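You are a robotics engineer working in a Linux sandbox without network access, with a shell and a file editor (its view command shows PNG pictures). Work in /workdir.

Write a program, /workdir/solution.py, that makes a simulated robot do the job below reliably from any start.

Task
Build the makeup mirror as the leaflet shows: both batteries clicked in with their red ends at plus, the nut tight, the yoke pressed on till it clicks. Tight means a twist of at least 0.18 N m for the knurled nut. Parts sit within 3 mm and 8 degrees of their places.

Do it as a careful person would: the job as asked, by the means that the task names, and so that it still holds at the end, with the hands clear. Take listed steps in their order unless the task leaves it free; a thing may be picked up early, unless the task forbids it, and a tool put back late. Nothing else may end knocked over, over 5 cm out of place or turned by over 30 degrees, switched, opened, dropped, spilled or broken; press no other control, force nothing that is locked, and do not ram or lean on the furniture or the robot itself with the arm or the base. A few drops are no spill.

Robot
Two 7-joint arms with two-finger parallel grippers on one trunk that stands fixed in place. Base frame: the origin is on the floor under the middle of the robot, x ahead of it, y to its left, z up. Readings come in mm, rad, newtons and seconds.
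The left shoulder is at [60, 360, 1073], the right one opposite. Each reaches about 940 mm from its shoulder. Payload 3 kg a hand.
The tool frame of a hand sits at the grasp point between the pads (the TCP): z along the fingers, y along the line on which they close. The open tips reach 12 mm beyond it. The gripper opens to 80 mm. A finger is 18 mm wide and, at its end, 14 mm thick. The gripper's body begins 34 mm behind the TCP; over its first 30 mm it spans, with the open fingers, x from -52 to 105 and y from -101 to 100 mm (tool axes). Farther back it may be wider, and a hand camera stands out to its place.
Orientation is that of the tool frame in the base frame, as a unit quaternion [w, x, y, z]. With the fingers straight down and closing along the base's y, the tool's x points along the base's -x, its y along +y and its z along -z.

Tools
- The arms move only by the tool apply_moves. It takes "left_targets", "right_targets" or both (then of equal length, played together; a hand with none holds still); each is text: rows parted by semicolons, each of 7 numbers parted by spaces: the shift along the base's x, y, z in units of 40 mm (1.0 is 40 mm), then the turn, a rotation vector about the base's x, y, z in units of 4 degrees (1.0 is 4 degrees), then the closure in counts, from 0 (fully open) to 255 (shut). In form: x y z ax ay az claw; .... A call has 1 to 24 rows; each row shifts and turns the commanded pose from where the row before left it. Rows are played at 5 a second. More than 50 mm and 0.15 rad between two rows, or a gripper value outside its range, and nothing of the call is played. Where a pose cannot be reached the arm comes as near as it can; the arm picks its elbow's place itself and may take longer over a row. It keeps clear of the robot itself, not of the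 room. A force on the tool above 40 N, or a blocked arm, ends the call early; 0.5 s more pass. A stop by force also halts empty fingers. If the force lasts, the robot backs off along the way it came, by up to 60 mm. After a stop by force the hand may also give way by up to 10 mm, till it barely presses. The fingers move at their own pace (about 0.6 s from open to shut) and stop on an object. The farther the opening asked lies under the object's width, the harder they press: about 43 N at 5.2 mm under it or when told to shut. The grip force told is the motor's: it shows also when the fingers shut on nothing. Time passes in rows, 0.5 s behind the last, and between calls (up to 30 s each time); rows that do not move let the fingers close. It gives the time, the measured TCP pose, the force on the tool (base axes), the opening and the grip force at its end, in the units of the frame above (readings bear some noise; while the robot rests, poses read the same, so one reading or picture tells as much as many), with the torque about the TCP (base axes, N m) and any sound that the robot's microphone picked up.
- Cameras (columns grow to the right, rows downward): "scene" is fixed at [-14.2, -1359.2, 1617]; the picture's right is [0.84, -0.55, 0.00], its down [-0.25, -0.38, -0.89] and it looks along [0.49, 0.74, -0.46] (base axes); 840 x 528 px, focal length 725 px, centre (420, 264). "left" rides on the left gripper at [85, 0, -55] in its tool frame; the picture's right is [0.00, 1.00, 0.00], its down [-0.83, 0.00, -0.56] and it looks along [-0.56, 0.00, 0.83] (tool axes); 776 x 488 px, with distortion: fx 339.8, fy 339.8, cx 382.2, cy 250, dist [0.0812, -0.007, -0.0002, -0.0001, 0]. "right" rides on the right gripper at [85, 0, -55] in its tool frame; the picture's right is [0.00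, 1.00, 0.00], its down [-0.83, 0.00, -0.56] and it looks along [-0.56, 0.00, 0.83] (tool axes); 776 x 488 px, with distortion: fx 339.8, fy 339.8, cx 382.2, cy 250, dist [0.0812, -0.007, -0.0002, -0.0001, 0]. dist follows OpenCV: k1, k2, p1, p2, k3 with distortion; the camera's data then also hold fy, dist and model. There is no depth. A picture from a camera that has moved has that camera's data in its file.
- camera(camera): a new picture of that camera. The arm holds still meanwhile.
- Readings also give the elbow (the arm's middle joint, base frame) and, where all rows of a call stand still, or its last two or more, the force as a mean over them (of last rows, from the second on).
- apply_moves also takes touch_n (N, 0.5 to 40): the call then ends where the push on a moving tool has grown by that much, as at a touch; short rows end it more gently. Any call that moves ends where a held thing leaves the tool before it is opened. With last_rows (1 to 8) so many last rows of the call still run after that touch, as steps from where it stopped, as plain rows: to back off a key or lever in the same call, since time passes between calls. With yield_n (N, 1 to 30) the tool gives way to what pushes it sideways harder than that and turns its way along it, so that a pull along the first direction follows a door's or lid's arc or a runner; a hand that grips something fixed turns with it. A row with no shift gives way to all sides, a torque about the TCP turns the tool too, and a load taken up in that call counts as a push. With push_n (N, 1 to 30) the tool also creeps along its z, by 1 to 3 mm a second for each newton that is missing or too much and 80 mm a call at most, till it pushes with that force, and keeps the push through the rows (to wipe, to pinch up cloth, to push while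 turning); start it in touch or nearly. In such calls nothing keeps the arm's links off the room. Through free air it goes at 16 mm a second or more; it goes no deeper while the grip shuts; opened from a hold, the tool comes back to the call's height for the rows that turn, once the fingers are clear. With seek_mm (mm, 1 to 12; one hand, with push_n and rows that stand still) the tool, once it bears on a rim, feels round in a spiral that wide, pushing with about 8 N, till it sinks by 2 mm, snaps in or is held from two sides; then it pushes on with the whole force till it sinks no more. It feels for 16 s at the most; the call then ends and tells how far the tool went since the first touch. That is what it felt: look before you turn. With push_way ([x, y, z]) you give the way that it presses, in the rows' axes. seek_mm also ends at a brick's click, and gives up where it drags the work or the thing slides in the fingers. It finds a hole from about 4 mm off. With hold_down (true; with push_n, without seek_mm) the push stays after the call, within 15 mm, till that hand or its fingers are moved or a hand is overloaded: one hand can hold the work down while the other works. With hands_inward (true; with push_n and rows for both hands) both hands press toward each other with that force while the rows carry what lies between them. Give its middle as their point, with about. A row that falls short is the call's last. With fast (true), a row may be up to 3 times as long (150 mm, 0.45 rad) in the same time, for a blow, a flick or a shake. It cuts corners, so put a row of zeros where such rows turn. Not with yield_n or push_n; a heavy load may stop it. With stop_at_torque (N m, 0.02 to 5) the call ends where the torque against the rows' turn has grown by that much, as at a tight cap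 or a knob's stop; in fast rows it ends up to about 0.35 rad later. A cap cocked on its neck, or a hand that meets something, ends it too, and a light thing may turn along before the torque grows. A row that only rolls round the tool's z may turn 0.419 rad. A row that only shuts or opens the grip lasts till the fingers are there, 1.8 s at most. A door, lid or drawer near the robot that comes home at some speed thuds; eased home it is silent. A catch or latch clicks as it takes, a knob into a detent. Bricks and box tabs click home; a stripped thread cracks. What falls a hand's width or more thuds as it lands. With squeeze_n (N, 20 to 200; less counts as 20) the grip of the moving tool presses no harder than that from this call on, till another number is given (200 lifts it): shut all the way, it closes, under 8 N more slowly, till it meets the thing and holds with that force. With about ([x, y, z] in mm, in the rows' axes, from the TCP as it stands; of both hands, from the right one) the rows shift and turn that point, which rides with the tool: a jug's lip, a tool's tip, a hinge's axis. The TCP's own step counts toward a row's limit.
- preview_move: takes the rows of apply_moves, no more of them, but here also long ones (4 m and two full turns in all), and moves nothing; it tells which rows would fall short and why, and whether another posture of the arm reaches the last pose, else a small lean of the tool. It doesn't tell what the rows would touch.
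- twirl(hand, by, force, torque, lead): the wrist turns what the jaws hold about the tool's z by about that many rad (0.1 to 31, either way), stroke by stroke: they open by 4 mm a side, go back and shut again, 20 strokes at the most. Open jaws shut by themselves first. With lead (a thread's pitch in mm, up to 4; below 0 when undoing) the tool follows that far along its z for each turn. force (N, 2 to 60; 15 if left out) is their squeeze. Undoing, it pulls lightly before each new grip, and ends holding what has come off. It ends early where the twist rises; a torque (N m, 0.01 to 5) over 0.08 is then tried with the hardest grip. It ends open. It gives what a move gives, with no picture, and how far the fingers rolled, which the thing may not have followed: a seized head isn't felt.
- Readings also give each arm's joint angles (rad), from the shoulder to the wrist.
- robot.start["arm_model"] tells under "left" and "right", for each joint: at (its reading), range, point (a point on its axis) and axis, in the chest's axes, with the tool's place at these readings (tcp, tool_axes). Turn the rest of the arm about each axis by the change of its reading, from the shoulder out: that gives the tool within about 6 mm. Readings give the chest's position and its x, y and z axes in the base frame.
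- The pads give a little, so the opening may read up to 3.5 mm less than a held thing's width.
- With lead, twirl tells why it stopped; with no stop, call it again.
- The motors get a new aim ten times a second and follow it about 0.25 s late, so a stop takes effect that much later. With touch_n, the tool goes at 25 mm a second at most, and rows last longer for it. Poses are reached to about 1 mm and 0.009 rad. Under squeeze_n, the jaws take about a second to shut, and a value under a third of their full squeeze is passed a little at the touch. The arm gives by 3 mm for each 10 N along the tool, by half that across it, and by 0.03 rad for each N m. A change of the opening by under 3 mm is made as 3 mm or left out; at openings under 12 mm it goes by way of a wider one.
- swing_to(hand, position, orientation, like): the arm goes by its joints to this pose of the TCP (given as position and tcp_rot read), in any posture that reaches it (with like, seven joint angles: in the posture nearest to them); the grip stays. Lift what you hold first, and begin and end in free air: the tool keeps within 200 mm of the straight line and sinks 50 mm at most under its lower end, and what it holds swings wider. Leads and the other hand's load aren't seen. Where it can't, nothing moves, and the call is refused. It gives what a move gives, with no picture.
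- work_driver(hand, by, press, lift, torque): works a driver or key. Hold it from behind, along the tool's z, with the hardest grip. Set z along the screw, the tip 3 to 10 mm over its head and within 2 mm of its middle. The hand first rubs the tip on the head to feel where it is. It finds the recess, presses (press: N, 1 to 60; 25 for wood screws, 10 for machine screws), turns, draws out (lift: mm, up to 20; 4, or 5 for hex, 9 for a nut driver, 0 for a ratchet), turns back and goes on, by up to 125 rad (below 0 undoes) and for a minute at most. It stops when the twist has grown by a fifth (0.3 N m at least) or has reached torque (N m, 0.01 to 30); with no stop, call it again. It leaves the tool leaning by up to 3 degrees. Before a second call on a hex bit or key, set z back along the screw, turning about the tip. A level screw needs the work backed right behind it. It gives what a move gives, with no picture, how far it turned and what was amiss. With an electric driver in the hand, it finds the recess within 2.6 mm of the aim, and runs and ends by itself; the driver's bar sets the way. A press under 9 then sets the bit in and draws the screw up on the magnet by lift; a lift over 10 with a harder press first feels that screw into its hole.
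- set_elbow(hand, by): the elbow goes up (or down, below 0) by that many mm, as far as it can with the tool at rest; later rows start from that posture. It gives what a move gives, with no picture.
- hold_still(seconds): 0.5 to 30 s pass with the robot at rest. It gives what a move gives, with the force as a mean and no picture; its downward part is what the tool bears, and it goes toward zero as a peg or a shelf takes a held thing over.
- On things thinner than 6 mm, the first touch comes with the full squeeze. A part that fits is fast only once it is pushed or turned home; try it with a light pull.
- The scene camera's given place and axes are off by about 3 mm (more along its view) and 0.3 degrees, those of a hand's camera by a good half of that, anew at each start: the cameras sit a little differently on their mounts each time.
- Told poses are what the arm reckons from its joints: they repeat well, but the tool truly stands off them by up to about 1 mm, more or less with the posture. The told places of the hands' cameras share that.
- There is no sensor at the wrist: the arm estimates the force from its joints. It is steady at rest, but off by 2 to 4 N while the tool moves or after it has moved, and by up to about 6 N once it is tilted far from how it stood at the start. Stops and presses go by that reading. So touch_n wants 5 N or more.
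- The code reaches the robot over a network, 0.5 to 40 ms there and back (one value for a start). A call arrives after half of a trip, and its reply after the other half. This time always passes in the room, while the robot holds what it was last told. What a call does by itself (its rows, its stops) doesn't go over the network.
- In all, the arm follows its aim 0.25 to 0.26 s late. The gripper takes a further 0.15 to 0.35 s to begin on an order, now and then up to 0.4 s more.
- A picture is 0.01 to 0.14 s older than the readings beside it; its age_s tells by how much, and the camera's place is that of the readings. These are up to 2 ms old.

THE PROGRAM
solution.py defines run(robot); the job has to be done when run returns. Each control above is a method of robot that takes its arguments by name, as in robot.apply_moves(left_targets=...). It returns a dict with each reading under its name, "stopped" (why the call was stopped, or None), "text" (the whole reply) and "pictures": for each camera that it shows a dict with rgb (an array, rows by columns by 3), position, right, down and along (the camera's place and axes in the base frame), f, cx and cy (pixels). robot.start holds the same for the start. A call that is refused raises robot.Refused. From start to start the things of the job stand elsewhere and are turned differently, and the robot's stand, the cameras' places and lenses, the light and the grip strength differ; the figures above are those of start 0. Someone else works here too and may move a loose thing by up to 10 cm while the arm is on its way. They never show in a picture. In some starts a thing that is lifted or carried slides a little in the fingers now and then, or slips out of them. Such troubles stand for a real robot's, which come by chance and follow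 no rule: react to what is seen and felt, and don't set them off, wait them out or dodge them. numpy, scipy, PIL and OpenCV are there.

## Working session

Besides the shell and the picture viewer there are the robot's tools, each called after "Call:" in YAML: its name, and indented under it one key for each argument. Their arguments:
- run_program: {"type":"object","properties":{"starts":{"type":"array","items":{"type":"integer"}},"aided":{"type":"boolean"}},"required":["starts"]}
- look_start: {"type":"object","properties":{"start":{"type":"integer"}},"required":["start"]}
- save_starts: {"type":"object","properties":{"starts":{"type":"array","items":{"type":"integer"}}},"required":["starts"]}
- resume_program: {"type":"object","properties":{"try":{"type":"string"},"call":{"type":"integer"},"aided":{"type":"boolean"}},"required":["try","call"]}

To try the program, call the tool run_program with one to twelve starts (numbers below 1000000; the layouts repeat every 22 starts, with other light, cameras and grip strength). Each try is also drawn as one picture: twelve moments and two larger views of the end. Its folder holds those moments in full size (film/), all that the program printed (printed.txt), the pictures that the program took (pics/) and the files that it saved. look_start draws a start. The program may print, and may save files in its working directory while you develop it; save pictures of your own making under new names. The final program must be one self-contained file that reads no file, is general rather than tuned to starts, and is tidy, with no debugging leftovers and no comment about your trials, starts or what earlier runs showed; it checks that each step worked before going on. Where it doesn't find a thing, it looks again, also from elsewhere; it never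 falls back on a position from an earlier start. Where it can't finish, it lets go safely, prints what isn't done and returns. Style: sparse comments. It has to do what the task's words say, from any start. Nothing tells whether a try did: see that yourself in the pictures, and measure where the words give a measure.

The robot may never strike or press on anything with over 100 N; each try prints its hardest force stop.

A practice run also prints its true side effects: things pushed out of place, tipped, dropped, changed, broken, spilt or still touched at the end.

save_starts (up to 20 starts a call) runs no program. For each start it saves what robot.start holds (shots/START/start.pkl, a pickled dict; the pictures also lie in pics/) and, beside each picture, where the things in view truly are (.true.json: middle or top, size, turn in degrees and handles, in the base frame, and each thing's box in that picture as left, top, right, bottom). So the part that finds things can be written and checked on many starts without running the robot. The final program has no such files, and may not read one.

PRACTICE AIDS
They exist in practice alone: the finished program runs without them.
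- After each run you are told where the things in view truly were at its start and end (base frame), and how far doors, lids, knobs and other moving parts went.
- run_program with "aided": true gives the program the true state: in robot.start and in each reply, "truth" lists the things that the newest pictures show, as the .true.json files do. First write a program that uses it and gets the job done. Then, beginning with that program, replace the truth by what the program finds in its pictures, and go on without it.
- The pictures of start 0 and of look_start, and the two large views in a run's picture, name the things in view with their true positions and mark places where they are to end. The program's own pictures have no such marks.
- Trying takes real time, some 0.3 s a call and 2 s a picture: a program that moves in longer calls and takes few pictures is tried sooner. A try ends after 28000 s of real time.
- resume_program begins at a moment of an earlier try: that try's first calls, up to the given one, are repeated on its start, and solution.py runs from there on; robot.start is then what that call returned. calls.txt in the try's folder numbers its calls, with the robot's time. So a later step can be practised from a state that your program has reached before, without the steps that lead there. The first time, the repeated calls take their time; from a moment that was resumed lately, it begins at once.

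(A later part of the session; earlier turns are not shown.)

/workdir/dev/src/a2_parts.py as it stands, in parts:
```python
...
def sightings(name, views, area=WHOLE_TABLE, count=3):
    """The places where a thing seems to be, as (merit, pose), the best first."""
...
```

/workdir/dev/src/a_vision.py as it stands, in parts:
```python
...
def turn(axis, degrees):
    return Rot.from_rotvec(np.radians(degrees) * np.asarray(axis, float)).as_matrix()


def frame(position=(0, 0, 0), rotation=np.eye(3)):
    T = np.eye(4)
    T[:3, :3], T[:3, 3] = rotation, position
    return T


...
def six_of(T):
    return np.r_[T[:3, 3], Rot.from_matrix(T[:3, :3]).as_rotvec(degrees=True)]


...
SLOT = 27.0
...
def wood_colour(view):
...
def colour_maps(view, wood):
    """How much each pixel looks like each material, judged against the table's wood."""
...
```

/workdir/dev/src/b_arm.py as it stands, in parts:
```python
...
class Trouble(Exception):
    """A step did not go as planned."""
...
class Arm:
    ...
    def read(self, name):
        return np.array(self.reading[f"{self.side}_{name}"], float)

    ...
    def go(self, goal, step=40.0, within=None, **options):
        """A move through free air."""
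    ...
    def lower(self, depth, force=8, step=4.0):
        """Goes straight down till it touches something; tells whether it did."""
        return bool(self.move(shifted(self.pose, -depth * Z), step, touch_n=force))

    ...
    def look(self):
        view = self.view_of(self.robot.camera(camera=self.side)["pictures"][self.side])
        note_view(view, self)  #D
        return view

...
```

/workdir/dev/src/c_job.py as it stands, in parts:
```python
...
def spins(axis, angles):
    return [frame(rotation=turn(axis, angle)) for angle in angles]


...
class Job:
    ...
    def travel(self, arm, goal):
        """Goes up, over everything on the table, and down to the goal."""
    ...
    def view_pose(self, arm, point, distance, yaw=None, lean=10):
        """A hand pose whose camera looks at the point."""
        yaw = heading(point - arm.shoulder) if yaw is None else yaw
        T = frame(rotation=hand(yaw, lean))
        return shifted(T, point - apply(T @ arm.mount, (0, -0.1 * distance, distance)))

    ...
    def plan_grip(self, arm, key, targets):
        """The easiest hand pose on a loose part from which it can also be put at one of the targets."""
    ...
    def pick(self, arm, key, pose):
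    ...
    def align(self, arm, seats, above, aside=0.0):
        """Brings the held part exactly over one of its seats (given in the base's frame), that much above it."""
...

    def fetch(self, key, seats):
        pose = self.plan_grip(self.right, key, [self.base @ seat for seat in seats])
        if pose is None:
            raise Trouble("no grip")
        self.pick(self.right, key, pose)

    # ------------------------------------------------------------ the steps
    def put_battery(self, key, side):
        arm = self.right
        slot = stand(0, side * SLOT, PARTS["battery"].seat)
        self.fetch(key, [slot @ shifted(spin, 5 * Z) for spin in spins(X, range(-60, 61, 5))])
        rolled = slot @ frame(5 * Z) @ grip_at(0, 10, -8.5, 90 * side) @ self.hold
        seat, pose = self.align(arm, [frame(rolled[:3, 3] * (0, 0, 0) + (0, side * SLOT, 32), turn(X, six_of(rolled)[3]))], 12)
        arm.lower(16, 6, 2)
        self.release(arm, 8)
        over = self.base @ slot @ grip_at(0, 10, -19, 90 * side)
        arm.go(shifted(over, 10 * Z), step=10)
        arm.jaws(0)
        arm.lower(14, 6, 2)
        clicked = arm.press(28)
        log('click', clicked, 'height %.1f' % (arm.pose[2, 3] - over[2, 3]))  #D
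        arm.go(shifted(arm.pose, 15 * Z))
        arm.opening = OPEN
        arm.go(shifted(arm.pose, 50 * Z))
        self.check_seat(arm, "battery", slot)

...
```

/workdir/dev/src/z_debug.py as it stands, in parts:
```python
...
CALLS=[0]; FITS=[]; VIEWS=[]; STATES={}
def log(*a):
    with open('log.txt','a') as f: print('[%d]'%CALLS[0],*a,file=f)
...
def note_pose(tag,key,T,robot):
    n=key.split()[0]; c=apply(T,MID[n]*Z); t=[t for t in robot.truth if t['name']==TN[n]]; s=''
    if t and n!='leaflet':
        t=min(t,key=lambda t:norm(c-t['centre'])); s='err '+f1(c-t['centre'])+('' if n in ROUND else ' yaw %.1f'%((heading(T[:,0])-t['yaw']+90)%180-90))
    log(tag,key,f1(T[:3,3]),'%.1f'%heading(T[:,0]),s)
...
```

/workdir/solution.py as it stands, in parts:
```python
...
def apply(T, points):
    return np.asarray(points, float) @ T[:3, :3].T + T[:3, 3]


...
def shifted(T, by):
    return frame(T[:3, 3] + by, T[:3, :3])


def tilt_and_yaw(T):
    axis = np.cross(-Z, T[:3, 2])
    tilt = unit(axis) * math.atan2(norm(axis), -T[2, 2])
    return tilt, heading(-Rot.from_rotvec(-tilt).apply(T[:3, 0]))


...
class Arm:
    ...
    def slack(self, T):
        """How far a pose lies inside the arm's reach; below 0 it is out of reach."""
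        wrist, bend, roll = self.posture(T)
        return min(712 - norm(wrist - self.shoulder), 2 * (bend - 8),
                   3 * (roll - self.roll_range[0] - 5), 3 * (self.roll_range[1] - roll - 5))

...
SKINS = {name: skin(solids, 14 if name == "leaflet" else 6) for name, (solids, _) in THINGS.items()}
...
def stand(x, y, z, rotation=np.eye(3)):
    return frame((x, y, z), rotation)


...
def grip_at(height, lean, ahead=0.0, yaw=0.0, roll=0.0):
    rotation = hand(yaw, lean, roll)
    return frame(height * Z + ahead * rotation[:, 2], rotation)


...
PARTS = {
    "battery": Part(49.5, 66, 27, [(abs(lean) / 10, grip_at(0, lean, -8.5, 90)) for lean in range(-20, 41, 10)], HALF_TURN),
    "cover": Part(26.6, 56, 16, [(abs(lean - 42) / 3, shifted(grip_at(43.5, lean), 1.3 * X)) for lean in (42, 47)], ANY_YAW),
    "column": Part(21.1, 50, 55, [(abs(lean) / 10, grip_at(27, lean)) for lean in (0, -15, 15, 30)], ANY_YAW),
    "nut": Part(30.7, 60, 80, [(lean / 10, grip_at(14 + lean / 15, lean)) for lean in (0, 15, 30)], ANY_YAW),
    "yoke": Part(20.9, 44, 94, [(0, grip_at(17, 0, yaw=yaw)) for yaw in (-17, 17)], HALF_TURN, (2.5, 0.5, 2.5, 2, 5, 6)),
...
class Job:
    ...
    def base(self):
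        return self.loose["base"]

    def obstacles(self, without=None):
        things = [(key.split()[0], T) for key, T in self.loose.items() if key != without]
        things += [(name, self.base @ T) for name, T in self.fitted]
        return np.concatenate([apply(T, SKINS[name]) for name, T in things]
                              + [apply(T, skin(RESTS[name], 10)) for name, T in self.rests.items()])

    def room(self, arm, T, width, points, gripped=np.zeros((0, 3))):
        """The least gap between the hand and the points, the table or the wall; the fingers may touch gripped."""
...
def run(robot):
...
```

```bash
cd /workdir; cat dev/src/x1.py dev/src/z_debug.py dev/build.py
```

```text
def run(robot):
    robot=Counting(robot); job=Job(robot)
    try:
        job.survey(); job.read_base(); save_state(job,'survey')
        job.put_battery('battery 1',1); job.put_battery('battery 2',-1); save_state(job,'batteries')
        for n in('cover','column','nut'): job.thread_on(n); save_state(job,n)
        job.screw_nut(); save_state(job,'screwed')
        job.right.go(shifted(job.right.pose,50*Z)); job.right.jaws(80); job.check_base(job.right.look()); save_state(job,'end')
    except Exception: log(traceback.format_exc()); print(traceback.format_exc()[-600:])
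    dump()


import pickle, traceback, time as _time
def extra(r): return [l[:120] for l in r['text'].split('\n') if not l.startswith(('left','right','chest','time','head pan','stops so'))]
def f1(v): return '('+' '.join('%.1f'%x for x in np.ravel(v))+')'
def f2(v): return '('+' '.join('%.2f'%x for x in np.ravel(v))+')'
CALLS=[0]; FITS=[]; VIEWS=[]; STATES={}
def log(*a):
    with open('log.txt','a') as f: print('[%d]'%CALLS[0],*a,file=f)
def log_move(arm,goal,n,options):
    e=arm.pose[:3,3]-goal[:3,3]
    log('  mv',arm.side[0],'t%.0f'%arm.reading['time_s'],n,f1(arm.pose[:3,3]),'y%.0f'%tilt_and_yaw(arm.pose)[1],'e',f1(e),'%.1f'%gap(arm.pose,goal)[1],'F',f1(arm.read('ft_force')),'Tz %.2f'%arm.read('wrist_torque')[2],'w%.1f'%arm.width,' '.join('%s=%s'%kv for kv in options.items()),extra(arm.reading) or '')
TN=dict(leaflet='mirror leaflet',base='mirror base',head='mirror head',yoke='yoke',cover='battery cover',battery='battery',nut='knurled nut',column='column')
MID=dict(base=54.5,cover=19.5,column=12.5,nut=6,yoke=45.5,head=0,battery=0,leaflet=0)
def note_pose(tag,key,T,robot):
    n=key.split()[0]; c=apply(T,MID[n]*Z); t=[t for t in robot.truth if t['name']==TN[n]]; s=''
    if t and n!='leaflet':
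        t=min(t,key=lambda t:norm(c-t['centre'])); s='err '+f1(c-t['centre'])+('' if n in ROUND else ' yaw %.1f'%((heading(T[:,0])-t['yaw']+90)%180-90))
    log(tag,key,f1(T[:3,3]),'%.1f'%heading(T[:,0]),s)
def note_view(view,arm):
    view.call=CALLS[0]; VIEWS.append(dict(call=CALLS[0],side=arm.side,pose=view.pose,tool=view.tool,width=arm.width,at=view.picture['position'],truth=arm.robot.truth))
    log('look',arm.side[0],'|'.join('%s %s y%d t%d'%(t['name'].split()[-1],f1(t['centre']).replace('.0',''),t['yaw'],t['tilt']) for t in arm.robot.truth if 'rest' not in t['name'] and 'leaf' not in t['name'] and norm(np.array(t['centre'])-view.tool[:3,3])<170))
def note_fit(name,view,T0,T,share,solids=None):
    FITS.append(dict(name=name,call=getattr(view,'call',0),T0=T0,T=T,share=share))
def dump():
    pickle.dump(dict(fits=FITS,views=VIEWS,states=STATES),open('dbg.pkl','wb'))
def save_state(job,tag):
    STATES[tag]=pickle.loads(pickle.dumps(dict(call=CALLS[0],job={k:v for k,v in job.__dict__.items() if k not in('robot','left','right','views')},arms={a.side:dict(told_mount=a.told_mount,mount=a.mount,opening=a.opening,shoulder=a.shoulder,roll_range=a.roll_range) for a in(job.left,job.right)})))
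    log('=====',tag)
class Counting:
    def __init__(s,r): s._r=r; s.start=r.start; s.Refused=r.Refused; s.truth=r.start.get('truth',[])
    def __getattr__(s,n):
        f=getattr(s._r,n)
        def g(**k):
            CALLS[0]+=1; r=f(**k)
            if r.get('truth'): s.truth=r['truth']
            return r
        return g
import sys
# usage: build.py [final] files...
a=sys.argv[1:]; final=a and a[0]=='final'
if final: a=a[1:]
src=''.join(open('/workdir/dev/src/'+f+'.py').read() for f in a)
if final: src=''.join(l for l in src.splitlines(True) if not l.rstrip().endswith('#D'))
else: src+=open('/workdir/dev/src/z_debug.py').read()
open('/workdir/solution.py','w').write(src); compile(src,'s','exec'); print(len(src.splitlines()),'lines')
```

```bash
cd /workdir; cat > dev/off.py <<'EOF'
import sys,pickle,importlib.util,numpy as np,os
def load(path='/workdir/solution.py'):
    spec=importlib.util.spec_from_file_location('sol',path); m=importlib.util.module_from_spec(spec); sys.modules['sol']=m; spec.loader.exec_module(m)
    m.log=lambda *a: print(*a)
    return m
class Fake:
    Refused=Exception
    def __init__(s,start): s.start=pickle.load(open('/workdir/shots/%d/start.pkl'%start,'rb')); s.truth=[]
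def job_of(m,run,tag):
    d=pickle.load(open('/workdir/runs/%s/dbg.pkl'%run,'rb')); st=d['states'][tag]
    j=m.Job(Fake(int(run.split('start')[1])%22)); j.__dict__.update(st['job'])
    for a in (j.left,j.right): a.__dict__.update(st['arms'][a.side])
    return j
EOF
cat > /tmp/t.py <<'EOF'
import sys; sys.path.insert(0,'/workdir/dev')
from off import *
m=load(); globals().update({k:v for k,v in vars(m).items() if not k.startswith('__')})
j=job_of(m,'014_start3','survey'); arm=j.right
key='battery 1'; T=j.loose[key]; pts=j.obstacles(key); part=PARTS['battery']
for cost,grip in part.grips:
  for spin in part.turns:
    p=T@spin@grip
    print(cost,'yaw %.0f'%tilt_and_yaw(p)[1],'slack %.0f'%arm.slack(p),'room',[round(j.room(arm,shifted(p,u*Z),66,pts,apply(T,SKINS['battery'])),1) for u in (0,12,30)])
for side in (1,-1):
  for lean in (-10,0,10,20,30):
    p=j.base@stand(0,side*27,32)@grip_at(0,lean,-8.5,90*side)
    print(side,lean,'slack %.0f'%arm.slack(p),[round(j.room(arm,shifted(p,u*Z),57.5,pts),1) for u in (0,12,30,55)])
EOF
python3 /tmp/t.py
```

```text
2.0 yaw 180 slack 90 room [np.float64(1.4), np.float64(5.7), np.float64(22.2)]
2.0 yaw -0 slack 10 room [np.float64(1.1), np.float64(12.5), np.float64(30.5)]
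1.0 yaw 180 slack 76 room [np.float64(1.9), np.float64(13.9), np.float64(31.9)]
1.0 yaw -0 slack 24 room [np.float64(1.9), np.float64(13.9), np.float64(31.9)]
0.0 yaw 180 slack 48 room [np.float64(3.5), np.float64(15.5), np.float64(33.5)]
0.0 yaw -0 slack 48 room [np.float64(3.5), np.float64(15.5), np.float64(33.5)]
1.0 yaw 180 slack 24 room [np.float64(1.9), np.float64(13.9), np.float64(31.9)]
1.0 yaw -0 slack 76 room [np.float64(1.9), np.float64(13.9), np.float64(31.9)]
2.0 yaw 180 slack 10 room [np.float64(1.1), np.float64(12.5), np.float64(30.5)]
2.0 yaw -0 slack 90 room [np.float64(1.4), np.float64(12.6), np.float64(30.5)]
3.0 yaw 180 slack 14 room [np.float64(1.6), np.float64(11.5), np.float64(29.3)]
3.0 yaw -0 slack 55 room [np.float64(1.8), np.float64(11.5), np.float64(29.4)]
4.0 yaw 180 slack 26 room [np.float64(1.7), np.float64(10.9), np.float64(28.5)]
4.0 yaw -0 slack 20 room [np.float64(-0.5), np.float64(9.8), np.float64(27.8)]
1 -10 slack 28 [np.float64(-11.4), np.float64(-7.9), np.float64(-4.1), np.float64(17.4)]
1 0 slack 56 [np.float64(-3.4), np.float64(0.7), np.float64(4.2), np.float64(21.9)]
1 10 slack 86 [np.float64(-0.8), np.float64(8.2), np.float64(11.9), np.float64(27.2)]
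1 20 slack 68 [np.float64(-0.8), np.float64(6.9), np.float64(20.0), np.float64(27.6)]
1 30 slack 30 [np.float64(-0.8), np.float64(5.9), np.float64(23.6), np.float64(27.7)]
-1 -10 slack 73 [np.float64(-11.4), np.float64(-8.0), np.float64(-4.3), np.float64(17.4)]
-1 0 slack 44 [np.float64(-3.4), np.float64(0.7), np.float64(4.1), np.float64(21.9)]
-1 10 slack 17 [np.float64(-0.8), np.float64(8.2), np.float64(11.8), np.float64(27.1)]
-1 20 slack 1 [np.float64(-0.8), np.float64(6.9), np.float64(19.9), np.float64(27.4)]
-1 30 slack 6 [np.float64(-0.8), np.float64(5.8), np.float64(23.6), np.float64(27.5)]
```

```bash
cd /workdir; python3 - <<'EOF'
p='dev/src/c_job.py'; s=open(p).read()
s=s.replace("""self.fetch(key, [slot @ shifted(spin, 5 * Z) for spin in spins(X, range(-60, 61, 5))])
        rolled = slot @ frame(5 * Z) @ grip_at(0, 10, -8.5, 90 * side) @ self.hold
        seat, pose = self.align(arm, [frame(rolled[:3, 3] * (0, 0, 0) + (0, side * SLOT, 32), turn(X, six_of(rolled)[3]))], 12)
        arm.lower(16, 6, 2)""","""seats = [slot @ shifted(spin, 8 * Z) for spin in spins(X, range(-60, 61, 5))]
        self.fetch(key, seats)
        seat, pose = self.align(arm, seats, 8)
        arm.lower(14, 6, 2)""")
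open(p,'w').write(s)
EOF
python3 dev/build.py a_vision a2_parts b_arm c_job x1
```

```text
1039 lines
```

Call:
run_program:
  starts: [3]
  aided: true

```text
start 3: the program ran to its end; ended at 30 s after 9 calls; force stops 0; side effects: none; picture: runs/015_start3/film.png
truly, at the start (base frame, mm): mirror base middle [674.0, -212.0, 794.0], turned -101.0 degrees; battery cover middle [723.0, 16.0, 759.0], turned -101.0 degrees; column middle [566.0, -121.0, 752.0], turned 26.0 degrees; mirror head middle [774.0, -492.0, 813.0], turned -81.0 degrees; battery middle [552.0, -18.0, 755.0], turned -90.0 degrees; battery middle [596.0, -18.0, 755.0], turned 90.0 degrees; knurled nut middle [590.0, 173.0, 746.0], turned -120.0 degrees; yoke middle [596.0, -417.0, 797.0], turned -103.0 degrees; yoke rest middle [596.0, -417.0, 752.0], turned -103.0 degrees; mirror rest middle [774.0, -492.0, 779.0], turned -81.0 degrees; battery rest middle [574.0, -18.0, 746.0], turned -90.0 degrees
truly, at the end (base frame, mm): mirror base middle [674.0, -212.0, 794.0], turned -101.0 degrees; battery cover middle [723.0, 16.0, 759.0], turned -101.0 degrees; column middle [566.0, -121.0, 752.0], turned 26.0 degrees; mirror head middle [774.0, -492.0, 813.0], turned -81.0 degrees; battery middle [552.0, -18.0, 755.0], turned -90.0 degrees; battery middle [596.0, -18.0, 755.0], turned 90.0 degrees; knurled nut middle [590.0, 173.0, 746.0], turned -120.0 degrees; yoke middle [596.0, -417.0, 797.0], turned -103.0 degrees; battery rest middle [574.0, -18.0, 746.0], turned -90.0 degrees; yoke rest middle [596.0, -417.0, 752.0], turned -103.0 degrees; mirror rest middle [774.0, -492.0, 779.0], turned -81.0 degrees
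Traceback (most recent call last):
  File "solution.py", line 996, in run
    job.put_battery('battery 1',1); job.put_battery('battery 2',-1); save_state(job,'batteries')
    ~~~~~~~~~~~~~~~^^^^^^^^^^^^^^^
  File "solution.py", line 937, in put_battery
    self.fetch(key, seats)
    ~~~~~~~~~~^^^^^^^^^^^^
  File "solution.py", line 928, in fetch
    raise Trouble("no grip")
<run_path>.Trouble: no grip
```

```bash
cd /workdir; sed -i 's/seats = \[slot @ shifted(spin, 8 \* Z)/seats = [slot @ shifted(spin, 11 * Z)/; s/seat, pose = self.align(arm, seats, 8)/seat, pose = self.align(arm, seats, 5)/' dev/src/c_job.py; python3 dev/build.py a_vision a2_parts b_arm c_job x1
cat > /tmp/t.py <<'EOF'
import sys,time; sys.path.insert(0,'/workdir/dev')
from off import *
m=load(); globals().update({k:v for k,v in vars(m).items() if not k.startswith('__')})
j=job_of(m,'014_start3','survey'); arm=j.right
for key,side in (('battery 1',1),('battery 2',-1)):
    t=time.time(); slot=stand(0,side*27,27)
    j.plan_grip(arm,key,[j.base@slot@shifted(s,11*Z) for s in spins(X,range(-60,61,5))]); print(time.time()-t)
for n in ('cover','column','nut','yoke','head'):
    t=time.time(); j.plan_grip(arm,n,[j.base@shifted(s,PARTS[n].seat*Z) for s in PARTS[n].turns]); print(time.time()-t)
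EOF
python3 /tmp/t.py
```

```text
1039 lines
plan right battery 1 7.9 yaw 180 tilt 0
1.5535717010498047
plan right battery 2 8.9 yaw 180 tilt 0
1.7352612018585205
plan right cover 2.8 yaw -90 tilt 42
0.5144634246826172
plan right column 1.8 yaw 30 tilt 0
1.0857255458831787
plan right nut 0.6 yaw 45 tilt 0
0.7531933784484863
plan right yoke 8.7 yaw 60 tilt 0
0.06876492500305176
plan right head 0.4 yaw -81 tilt 0
0.15221118927001953
```

Call:
run_program:
  starts: [3]
  aided: true

```text
start 3: the program ran to its end; ended at 108 s after 62 calls; force stops 2, the hardest at 40 N; side effects: none; picture: runs/016_start3/film.png
truly, at the start (base frame, mm): mirror base middle [674.0, -212.0, 794.0], turned -101.0 degrees; battery cover middle [723.0, 16.0, 759.0], turned -101.0 degrees; column middle [566.0, -121.0, 752.0], turned 26.0 degrees; mirror head middle [774.0, -492.0, 813.0], turned -81.0 degrees; battery middle [552.0, -18.0, 755.0], turned -90.0 degrees; battery middle [596.0, -18.0, 755.0], turned 90.0 degrees; knurled nut middle [590.0, 173.0, 746.0], turned -120.0 degrees; yoke middle [596.0, -417.0, 797.0], turned -103.0 degrees; yoke rest middle [596.0, -417.0, 752.0], turned -103.0 degrees; mirror rest middle [774.0, -492.0, 779.0], turned -81.0 degrees; battery rest middle [574.0, -18.0, 746.0], turned -90.0 degrees
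truly, at the end (base frame, mm): mirror base middle [674.0, -212.0, 794.0], turned -101.0 degrees; battery cover middle [704.0, 90.0, 759.0], turned -101.0 degrees; column middle [566.0, -121.0, 752.0], turned 26.0 degrees; mirror head middle [774.0, -492.0, 813.0], turned -81.0 degrees; battery middle [648.0, -207.0, 767.0], turned -102.0 degrees; battery middle [701.0, -217.0, 767.0], turned -101.0 degrees; knurled nut middle [590.0, 173.0, 746.0], turned -120.0 degrees; yoke middle [596.0, -417.0, 797.0], turned -103.0 degrees; battery rest middle [574.0, -19.0, 746.0], turned -90.0 degrees; mirror leaflet middle [985.0, 144.0, 873.0], turned -95.0 degrees
Traceback (most recent call last):
  File "solution.py", line 997, in run
    for n in('cover','column','nut'): job.thread_on(n); save_state(job,n)
                                      ~~~~~~~~~~~~~^^^
  File "solution.py", line 957, in thread_on
    self.fetch(name, seats)
    ~~~~~~~~~~^^^^^^^^^^^^^
  File "solution.py", line 929, in fetch
    self.pick(self.right, key, pose)
    ~~~~~~~~~^^^^^^^^^^^^^^^^^^^^^^^
  File "solution.py", line 852, in pick
    raise Trouble(f"the {name} is not where it was")
<run_path>.Trouble: the cover is not where it was
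```

```bash
cd /workdir; tail -n +22 runs/016_start3/log.txt | cut -c1-200
```

```text
[9] redness 0.64
[9] measure 0.86 base (673.9 -212.2 740.4) -100.8 err (-0.3 -0.2 0.9) yaw 0.2
[9] ===== survey
[9] plan right battery 1 7.9 yaw 180 tilt 0
[9] travel [0]
[11]   mv r t38 27 (595.8 -19.4 833.3) y179 e (-0.6 0.2 0.5) 0.5 F (0.6 1.3 1.5) Tz 0.13 w80.1  
[12] look r cover (723 16 759) y-101 t0|column (566 -121 752) y26 t0|battery (552 -18 755) y-90 t9|battery (596 -18 755) y90 t9
[12] measure 0.75 battery 1 (595.1 -20.8 754.6) 90.1 err (-0.9 -2.8 -0.4) yaw 0.1
[13]   mv r t40 5 (595.4 -20.7 784.5) y-180 e (0.3 0.1 -0.3) 0.1 F (0.3 -0.2 1.1) Tz 0.14 w80.1  
[14] look r cover (723 16 759) y-101 t0|column (566 -121 752) y26 t0|battery (552 -18 755) y-90 t9|battery (596 -18 755) y90 t9
[14] measure 0.70 battery 1 (594.6 -20.5 753.9) 90.4 err (-1.4 -2.5 -1.1) yaw 0.4
[15]   mv r t41 2 (595.4 -20.6 784.6) y-180 e (0.0 0.1 0.1) 0.0 F (0.3 -0.3 1.0) Tz 0.14 w66.0  
[16]   mv r t43 7 (594.9 -21.2 763.3) y-180 e (0.3 -0.7 0.5) 0.1 F (1.2 -0.1 1.5) Tz 0.17 w66.0 touch_n=10 
[17]   mv r t44 2 (594.8 -21.2 763.3) y-180 e (-0.1 0.0 0.0) 0.0 F (1.6 -0.7 1.6) Tz 0.16 w49.6  
[18]   mv r t46 5 (594.5 -20.8 793.6) y-180 e (-0.3 0.4 0.3) 0.0 F (-0.7 0.8 -1.1) Tz -0.12 w49.6  
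[19] look r cover (723 16 759) y-101 t0|column (566 -121 752) y26 t0|battery (552 -19 755) y-90 t9|battery (596 -21 785) y90 t8
[19] hold battery 0.84 (-0.0 0.8 0.8 -0.1 -0.1 0.4)
[19] travel [0]
[21]   mv r t54 36 (702.3 -217.8 818.1) y-10 e (0.7 -0.1 -0.5) 0.5 F (-0.5 -0.1 1.2) Tz 0.02 w49.6  
[22] look r base (674 -212 794) y-101 t0|battery (700 -217 810) y-100 t2
[22] hold battery 0.67 (1.6 0.4 -1.9 0.0 1.5 -0.2)
[22] stack 0.71 base (674.2 -212.2 740.1) -101.0 err (-0.1 -0.1 0.6) yaw -0.0
[23]   mv r t55 1 (703.1 -218.1 816.4) y-11 e (0.1 0.2 0.2) 0.3 F (1.8 -0.1 0.4) Tz 0.05 w49.6  
[24]   mv r t55 1 (703.5 -218.1 801.2) y-11 e (0.5 0.2 -0.0) 0.1 F (1.1 0.5 0.9) Tz -0.09 w49.6  
[25]   mv r t56 1 (702.2 -218.2 790.6) y-11 e (-0.8 0.1 -0.6) 0.6 F (0.6 0.2 0.5) Tz -0.02 w49.6  
[26]   mv r t58 9 (702.8 -218.8 784.7) y-11 e (0.6 -0.6 8.1) 0.0 F (1.5 0.5 2.4) Tz 0.10 w49.6 touch_n=6 ['stopped in row 6 (right hand): the force on the tool changed by as much as was asked; the com
[27]   mv r t59 2 (702.8 -218.8 784.7) y-11 e (0.0 0.0 0.0) 0.0 F (1.6 0.5 2.2) Tz 0.08 w57.6  
[28]   mv r t60 4 (703.7 -217.8 795.8) y-11 e (0.0 0.1 -0.2) 0.4 F (0.9 -0.5 -0.9) Tz -0.14 w57.6  
[29]   mv r t62 2 (703.7 -217.8 795.8) y-11 e (0.0 0.0 0.0) 0.0 F (0.8 -0.5 -0.9) Tz -0.14 w0.0  
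[30]   mv r t64 9 (704.2 -218.0 792.3) y-11 e (0.5 -0.2 10.5) 0.0 F (-0.1 0.4 1.1) Tz 0.06 w0.0 touch_n=6 ['stopped in row 5 (right hand): the force on the tool changed by as much as was asked; the co
[31]   mv r t65 10 (705.7 -218.4 786.2) y-11 e (1.5 -0.4 -6.1) 0.3 F (0.2 0.3 1.9) Tz 0.10 w4.8 push_n=28 push_way=[0, 0, -1] ['heard: snap', 'stopped in row 4 (right hand): the force on the tool pass
[31] click True height 0.2
[32]   mv r t66 1 (705.5 -218.4 800.4) y-11 e (-0.2 0.0 -0.8) 0.0 F (0.9 0.1 -1.7) Tz -0.16 w0.0  
[33]   mv r t67 4 (705.4 -218.1 851.2) y-11 e (-0.1 0.3 0.8) 0.1 F (0.1 0.3 -1.0) Tz -0.19 w80.1  
[34] look r base (674 -212 794) y-101 t0|battery (701 -217 767) y-101 t21
[34] stack 0.79 base (674.2 -212.1 739.8) -101.0 err (-0.0 -0.0 0.3) yaw -0.0
[34] seat battery 0.78 (-0.8 -0.7 1.1 0.0 0.0 0.1)
[34] plan right battery 2 8.9 yaw 180 tilt 0
[34] travel [0]
[36]   mv r t77 34 (551.9 -18.9 831.9) y180 e (-0.3 -0.5 -0.9) 0.2 F (0.0 0.7 1.2) Tz 0.06 w80.1  
[37] look r column (566 -121 752) y26 t0|battery (552 -19 755) y-90 t9
[37] measure 0.78 battery 2 (551.2 -19.9 754.6) -90.5 err (-0.8 -0.9 -0.4) yaw -0.5
[38]   mv r t78 5 (551.1 -20.4 785.3) y180 e (-0.1 -0.5 0.5) 0.7 F (-0.5 0.5 1.8) Tz -0.01 w80.1  
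[39] look r column (566 -121 752) y26 t0|battery (552 -19 755) y-90 t9
[39] measure 0.68 battery 2 (550.8 -20.1 754.1) -90.4 err (-1.2 -1.1 -0.9) yaw -0.4
[40]   mv r t80 2 (551.0 -20.3 785.3) y180 e (-0.1 0.1 0.0) 0.0 F (-0.4 0.5 1.8) Tz -0.02 w66.0  
[41]   mv r t82 7 (551.4 -20.1 762.7) y179 e (0.6 -0.0 -0.1) 0.4 F (0.8 0.1 0.7) Tz 0.07 w66.0 touch_n=10 
[42]   mv r t83 2 (551.4 -20.2 762.8) y179 e (0.0 -0.1 0.1) 0.0 F (0.9 0.2 0.6) Tz 0.06 w49.6  
[43]   mv r t85 5 (551.2 -20.2 792.1) y179 e (-0.2 0.0 -0.7) 0.0 F (0.7 -0.3 -2.1) Tz -0.27 w49.6  
[44] look r column (566 -121 752) y26 t0|battery (552 -20 785) y-90 t10
[44] hold battery 0.82 (2.0 -0.4 -0.9 0.1 1.6 0.8)
[44] travel [0]
[45]   mv r t89 18 (645.9 -206.5 815.6) y169 e (0.5 0.4 0.4) 0.3 F (-0.2 0.3 0.2) Tz 0.05 w49.6  
[46] look r base (674 -212 794) y-101 t0|column (566 -121 752) y26 t0|battery (647 -207 808) y-100 t14|battery (701 -217 767) y-101 t21
[46] hold battery 0.61 (-2.6 0.4 2.3 -0.5 -2.3 -0.5)
[46] stack 0.63 base (673.1 -213.6 739.5) -100.8 err (-0.9 -1.7 -0.0) yaw 0.2
[47]   mv r t90 1 (646.7 -209.4 818.1) y169 e (-0.2 -0.7 0.5) 0.4 F (0.3 1.0 0.6) Tz -0.12 w49.6  
[48]   mv r t91 1 (646.3 -207.8 801.6) y169 e (-0.6 0.9 -1.0) 0.3 F (1.0 0.0 0.5) Tz 0.09 w49.6  
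[49]   mv r t91 1 (647.6 -208.5 793.2) y169 e (0.7 0.2 0.6) 0.4 F (1.2 0.0 1.8) Tz 0.06 w49.6  
[50]   mv r t94 9 (647.6 -208.7 784.4) y169 e (0.0 -0.2 5.2) 0.1 F (0.3 0.5 2.0) Tz -0.02 w49.6 touch_n=6 ['stopped in row 8 (right hand): the force on the tool changed by as much as was asked; the co
[51]   mv r t95 2 (647.6 -208.8 784.4) y169 e (0.0 -0.1 0.0) 0.0 F (0.4 0.3 1.9) Tz -0.03 w57.6  
[52]   mv r t96 4 (643.6 -208.2 795.5) y169 e (0.3 -0.2 0.3) 0.3 F (0.9 0.7 -1.0) Tz -0.18 w57.6  
[53]   mv r t97 2 (643.6 -208.3 795.4) y169 e (0.0 -0.1 -0.1) 0.4 F (1.4 0.6 -0.5) Tz -0.14 w0.0  
[54]   mv r t99 9 (642.8 -208.1 790.7) y169 e (-0.8 0.2 9.3) 0.0 F (1.2 1.0 1.8) Tz 0.00 w0.0 touch_n=6 ['stopped in row 5 (right hand): the force on the tool changed by as much as was asked; the comm
[55]   mv r t100 10 (642.3 -207.5 785.9) y169 e (-0.5 0.6 -4.8) 0.4 F (-0.5 -0.3 1.6) Tz 0.01 w0.0 push_n=28 push_way=[0, 0, -1] ['heard: snap', 'stopped in row 5 (right hand): the force on the tool p
[55] click True height 0.7
[56]   mv r t101 1 (642.3 -207.6 800.3) y169 e (0.0 -0.1 -0.6) 0.0 F (1.4 1.4 -0.9) Tz -0.04 w0.0  
[57]   mv r t102 4 (642.5 -207.7 850.5) y169 e (0.2 -0.1 0.2) 0.2 F (1.4 1.0 -0.7) Tz -0.09 w80.1  
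[58] look r base (674 -212 794) y-101 t0|column (566 -121 752) y26 t0|battery (648 -207 767) y-102 t20|battery (701 -217 767) y-101 t21
[58] stack 0.76 base (673.2 -213.9 739.4) -100.8 err (-0.7 -2.0 -0.1) yaw 0.2
[58] seat battery 0.72 (-1.0 0.9 1.3 0.0 0.6 -0.7)
[58] ===== batteries
[58] plan right cover 3.0 yaw 150 tilt 42
[58] travel [0]
[59]   mv r t107 16 (721.5 16.7 854.0) y150 e (-0.3 0.7 0.1) 0.4 F (0.4 1.4 2.5) Tz -0.07 w80.1  
[60] look r cover (723 16 759) y-101 t0
[60] measure 0.93 cover (723.0 14.9 740.7) -0.4 err (-0.1 -1.1 1.2)
[61]   mv r t108 5 (721.3 15.0 805.6) y149 e (-0.4 -0.5 -0.3) 0.2 F (-0.3 0.4 2.1) Tz -0.03 w80.1  
[62] look r cover (704 90 759) y-101 t0
[62] measure 0.02 cover (724.2 12.8 740.7) -0.4 err (20.2 -77.2 1.2)
[62] Traceback (most recent call last):
  File "solution.py", line 997, in run
    for n in('cover','column','nut'): job.thread_on(n); save_state(job,n)
                                      ~~~~~~~~~~~~~^^^
  File "solution.py", line 957, in thread_on
    self.fetch(name, seats)
    ~~~~~~~~~~^^^^^^^^^^^^^
  File "solution.py", line 929, in fetch
    self.pick(self.right, key, pose)
    ~~~~~~~~~^^^^^^^^^^^^^^^^^^^^^^^
  File "solution.py", line 852, in pick
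    raise Trouble(f"the {name} is not where it was")
<run_path>.Trouble: the cover is not where it was
```

```bash
cd /workdir; python3 - <<'EOF'
p='dev/src/c_job.py'; s=open(p).read()
s=s.replace("""    def fetch(self, key, seats):
        pose = self.plan_grip(self.right, key, [self.base @ seat for seat in seats])
        if pose is None:
            raise Trouble("no grip")
        self.pick(self.right, key, pose)
""","""    def find(self, key):
        arm, name, place = self.right, key.split()[0], self.loose[key][:3, 3]
        arm.go(shifted(arm.pose, 60 * Z))
        self.travel(arm, self.view_pose(arm, place, 300, lean=20))
        view = arm.look()
        view.colours = colour_maps(view, wood_colour(view))
        merit, T = sightings(name, [view], [(v - 130, v + 130) for v in place[:2]])[0]
        self.loose[key] = T
        note_pose('found %.2f' % merit, key, T, self.robot)  #D

    def fetch(self, key, seats):
        for _ in range(2):
            pose = self.plan_grip(self.right, key, [self.base @ seat for seat in seats])
            if pose is None:
                raise Trouble("no grip")
            try:
                return self.pick(self.right, key, pose)
            except Trouble as trouble:
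                log(trouble)
                self.find(key)
        raise Trouble("no pick")
""")
open(p,'w').write(s)
EOF
cat >> dev/src/z_debug.py <<'EOF'
def resumed(robot,run,tag):
    st=pickle.load(open('/workdir/runs/%s/dbg.pkl'%run,'rb'))['states'][tag]
    job=Job.__new__(Job); job.robot=robot; job.__dict__.update(st['job']); CALLS[0]=st['call']
    for side in('left','right'):
        a=Arm.__new__(Arm); a.robot=robot; a.side=side; a.__dict__.update(st['arms'][side]); setattr(job,side,a)
    r=robot.hold_still(seconds=0.5); job.left.reading=job.right.reading=r
    return job
EOF
python3 dev/build.py a_vision a2_parts b_arm c_job x1
```

```text
1062 lines
```

Call:
run_program:
  starts: [3]
  aided: true

```text
start 3: the program ran to its end; ended at 377 s after 183 calls; force stops 1, the hardest at 40 N; side effects: none; picture: runs/017_start3/film.png
truly, at the start (base frame, mm): mirror base middle [674.0, -212.0, 794.0], turned -101.0 degrees; battery cover middle [723.0, 16.0, 759.0], turned -101.0 degrees; column middle [566.0, -121.0, 752.0], turned 26.0 degrees; mirror head middle [774.0, -492.0, 813.0], turned -81.0 degrees; battery middle [552.0, -18.0, 755.0], turned -90.0 degrees; battery middle [596.0, -18.0, 755.0], turned 90.0 degrees; knurled nut middle [590.0, 173.0, 746.0], turned -120.0 degrees; yoke middle [596.0, -417.0, 797.0], turned -103.0 degrees; yoke rest middle [596.0, -417.0, 752.0], turned -103.0 degrees; mirror rest middle [774.0, -492.0, 779.0], turned -81.0 degrees; battery rest middle [574.0, -18.0, 746.0], turned -90.0 degrees
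truly, at the end (base frame, mm): mirror base middle [670.0, -214.0, 794.0], turned -164.0 degrees; battery cover middle [670.0, -213.0, 775.0], turned -161.0 degrees; column middle [670.0, -213.0, 807.0], turned -46.0 degrees; mirror head middle [774.0, -492.0, 813.0], turned -81.0 degrees; battery middle [663.0, -188.0, 767.0], turned -165.0 degrees; battery middle [678.0, -240.0, 767.0], turned -165.0 degrees; knurled nut middle [670.0, -214.0, 826.0], turned 140.0 degrees; yoke middle [596.0, -417.0, 797.0], turned -103.0 degrees; yoke rest middle [596.0, -417.0, 752.0], turned -103.0 degrees; battery rest middle [574.0, -19.0, 746.0], turned -90.0 degrees; mirror rest middle [774.0, -492.0, 779.0], turned -81.0 degrees
```

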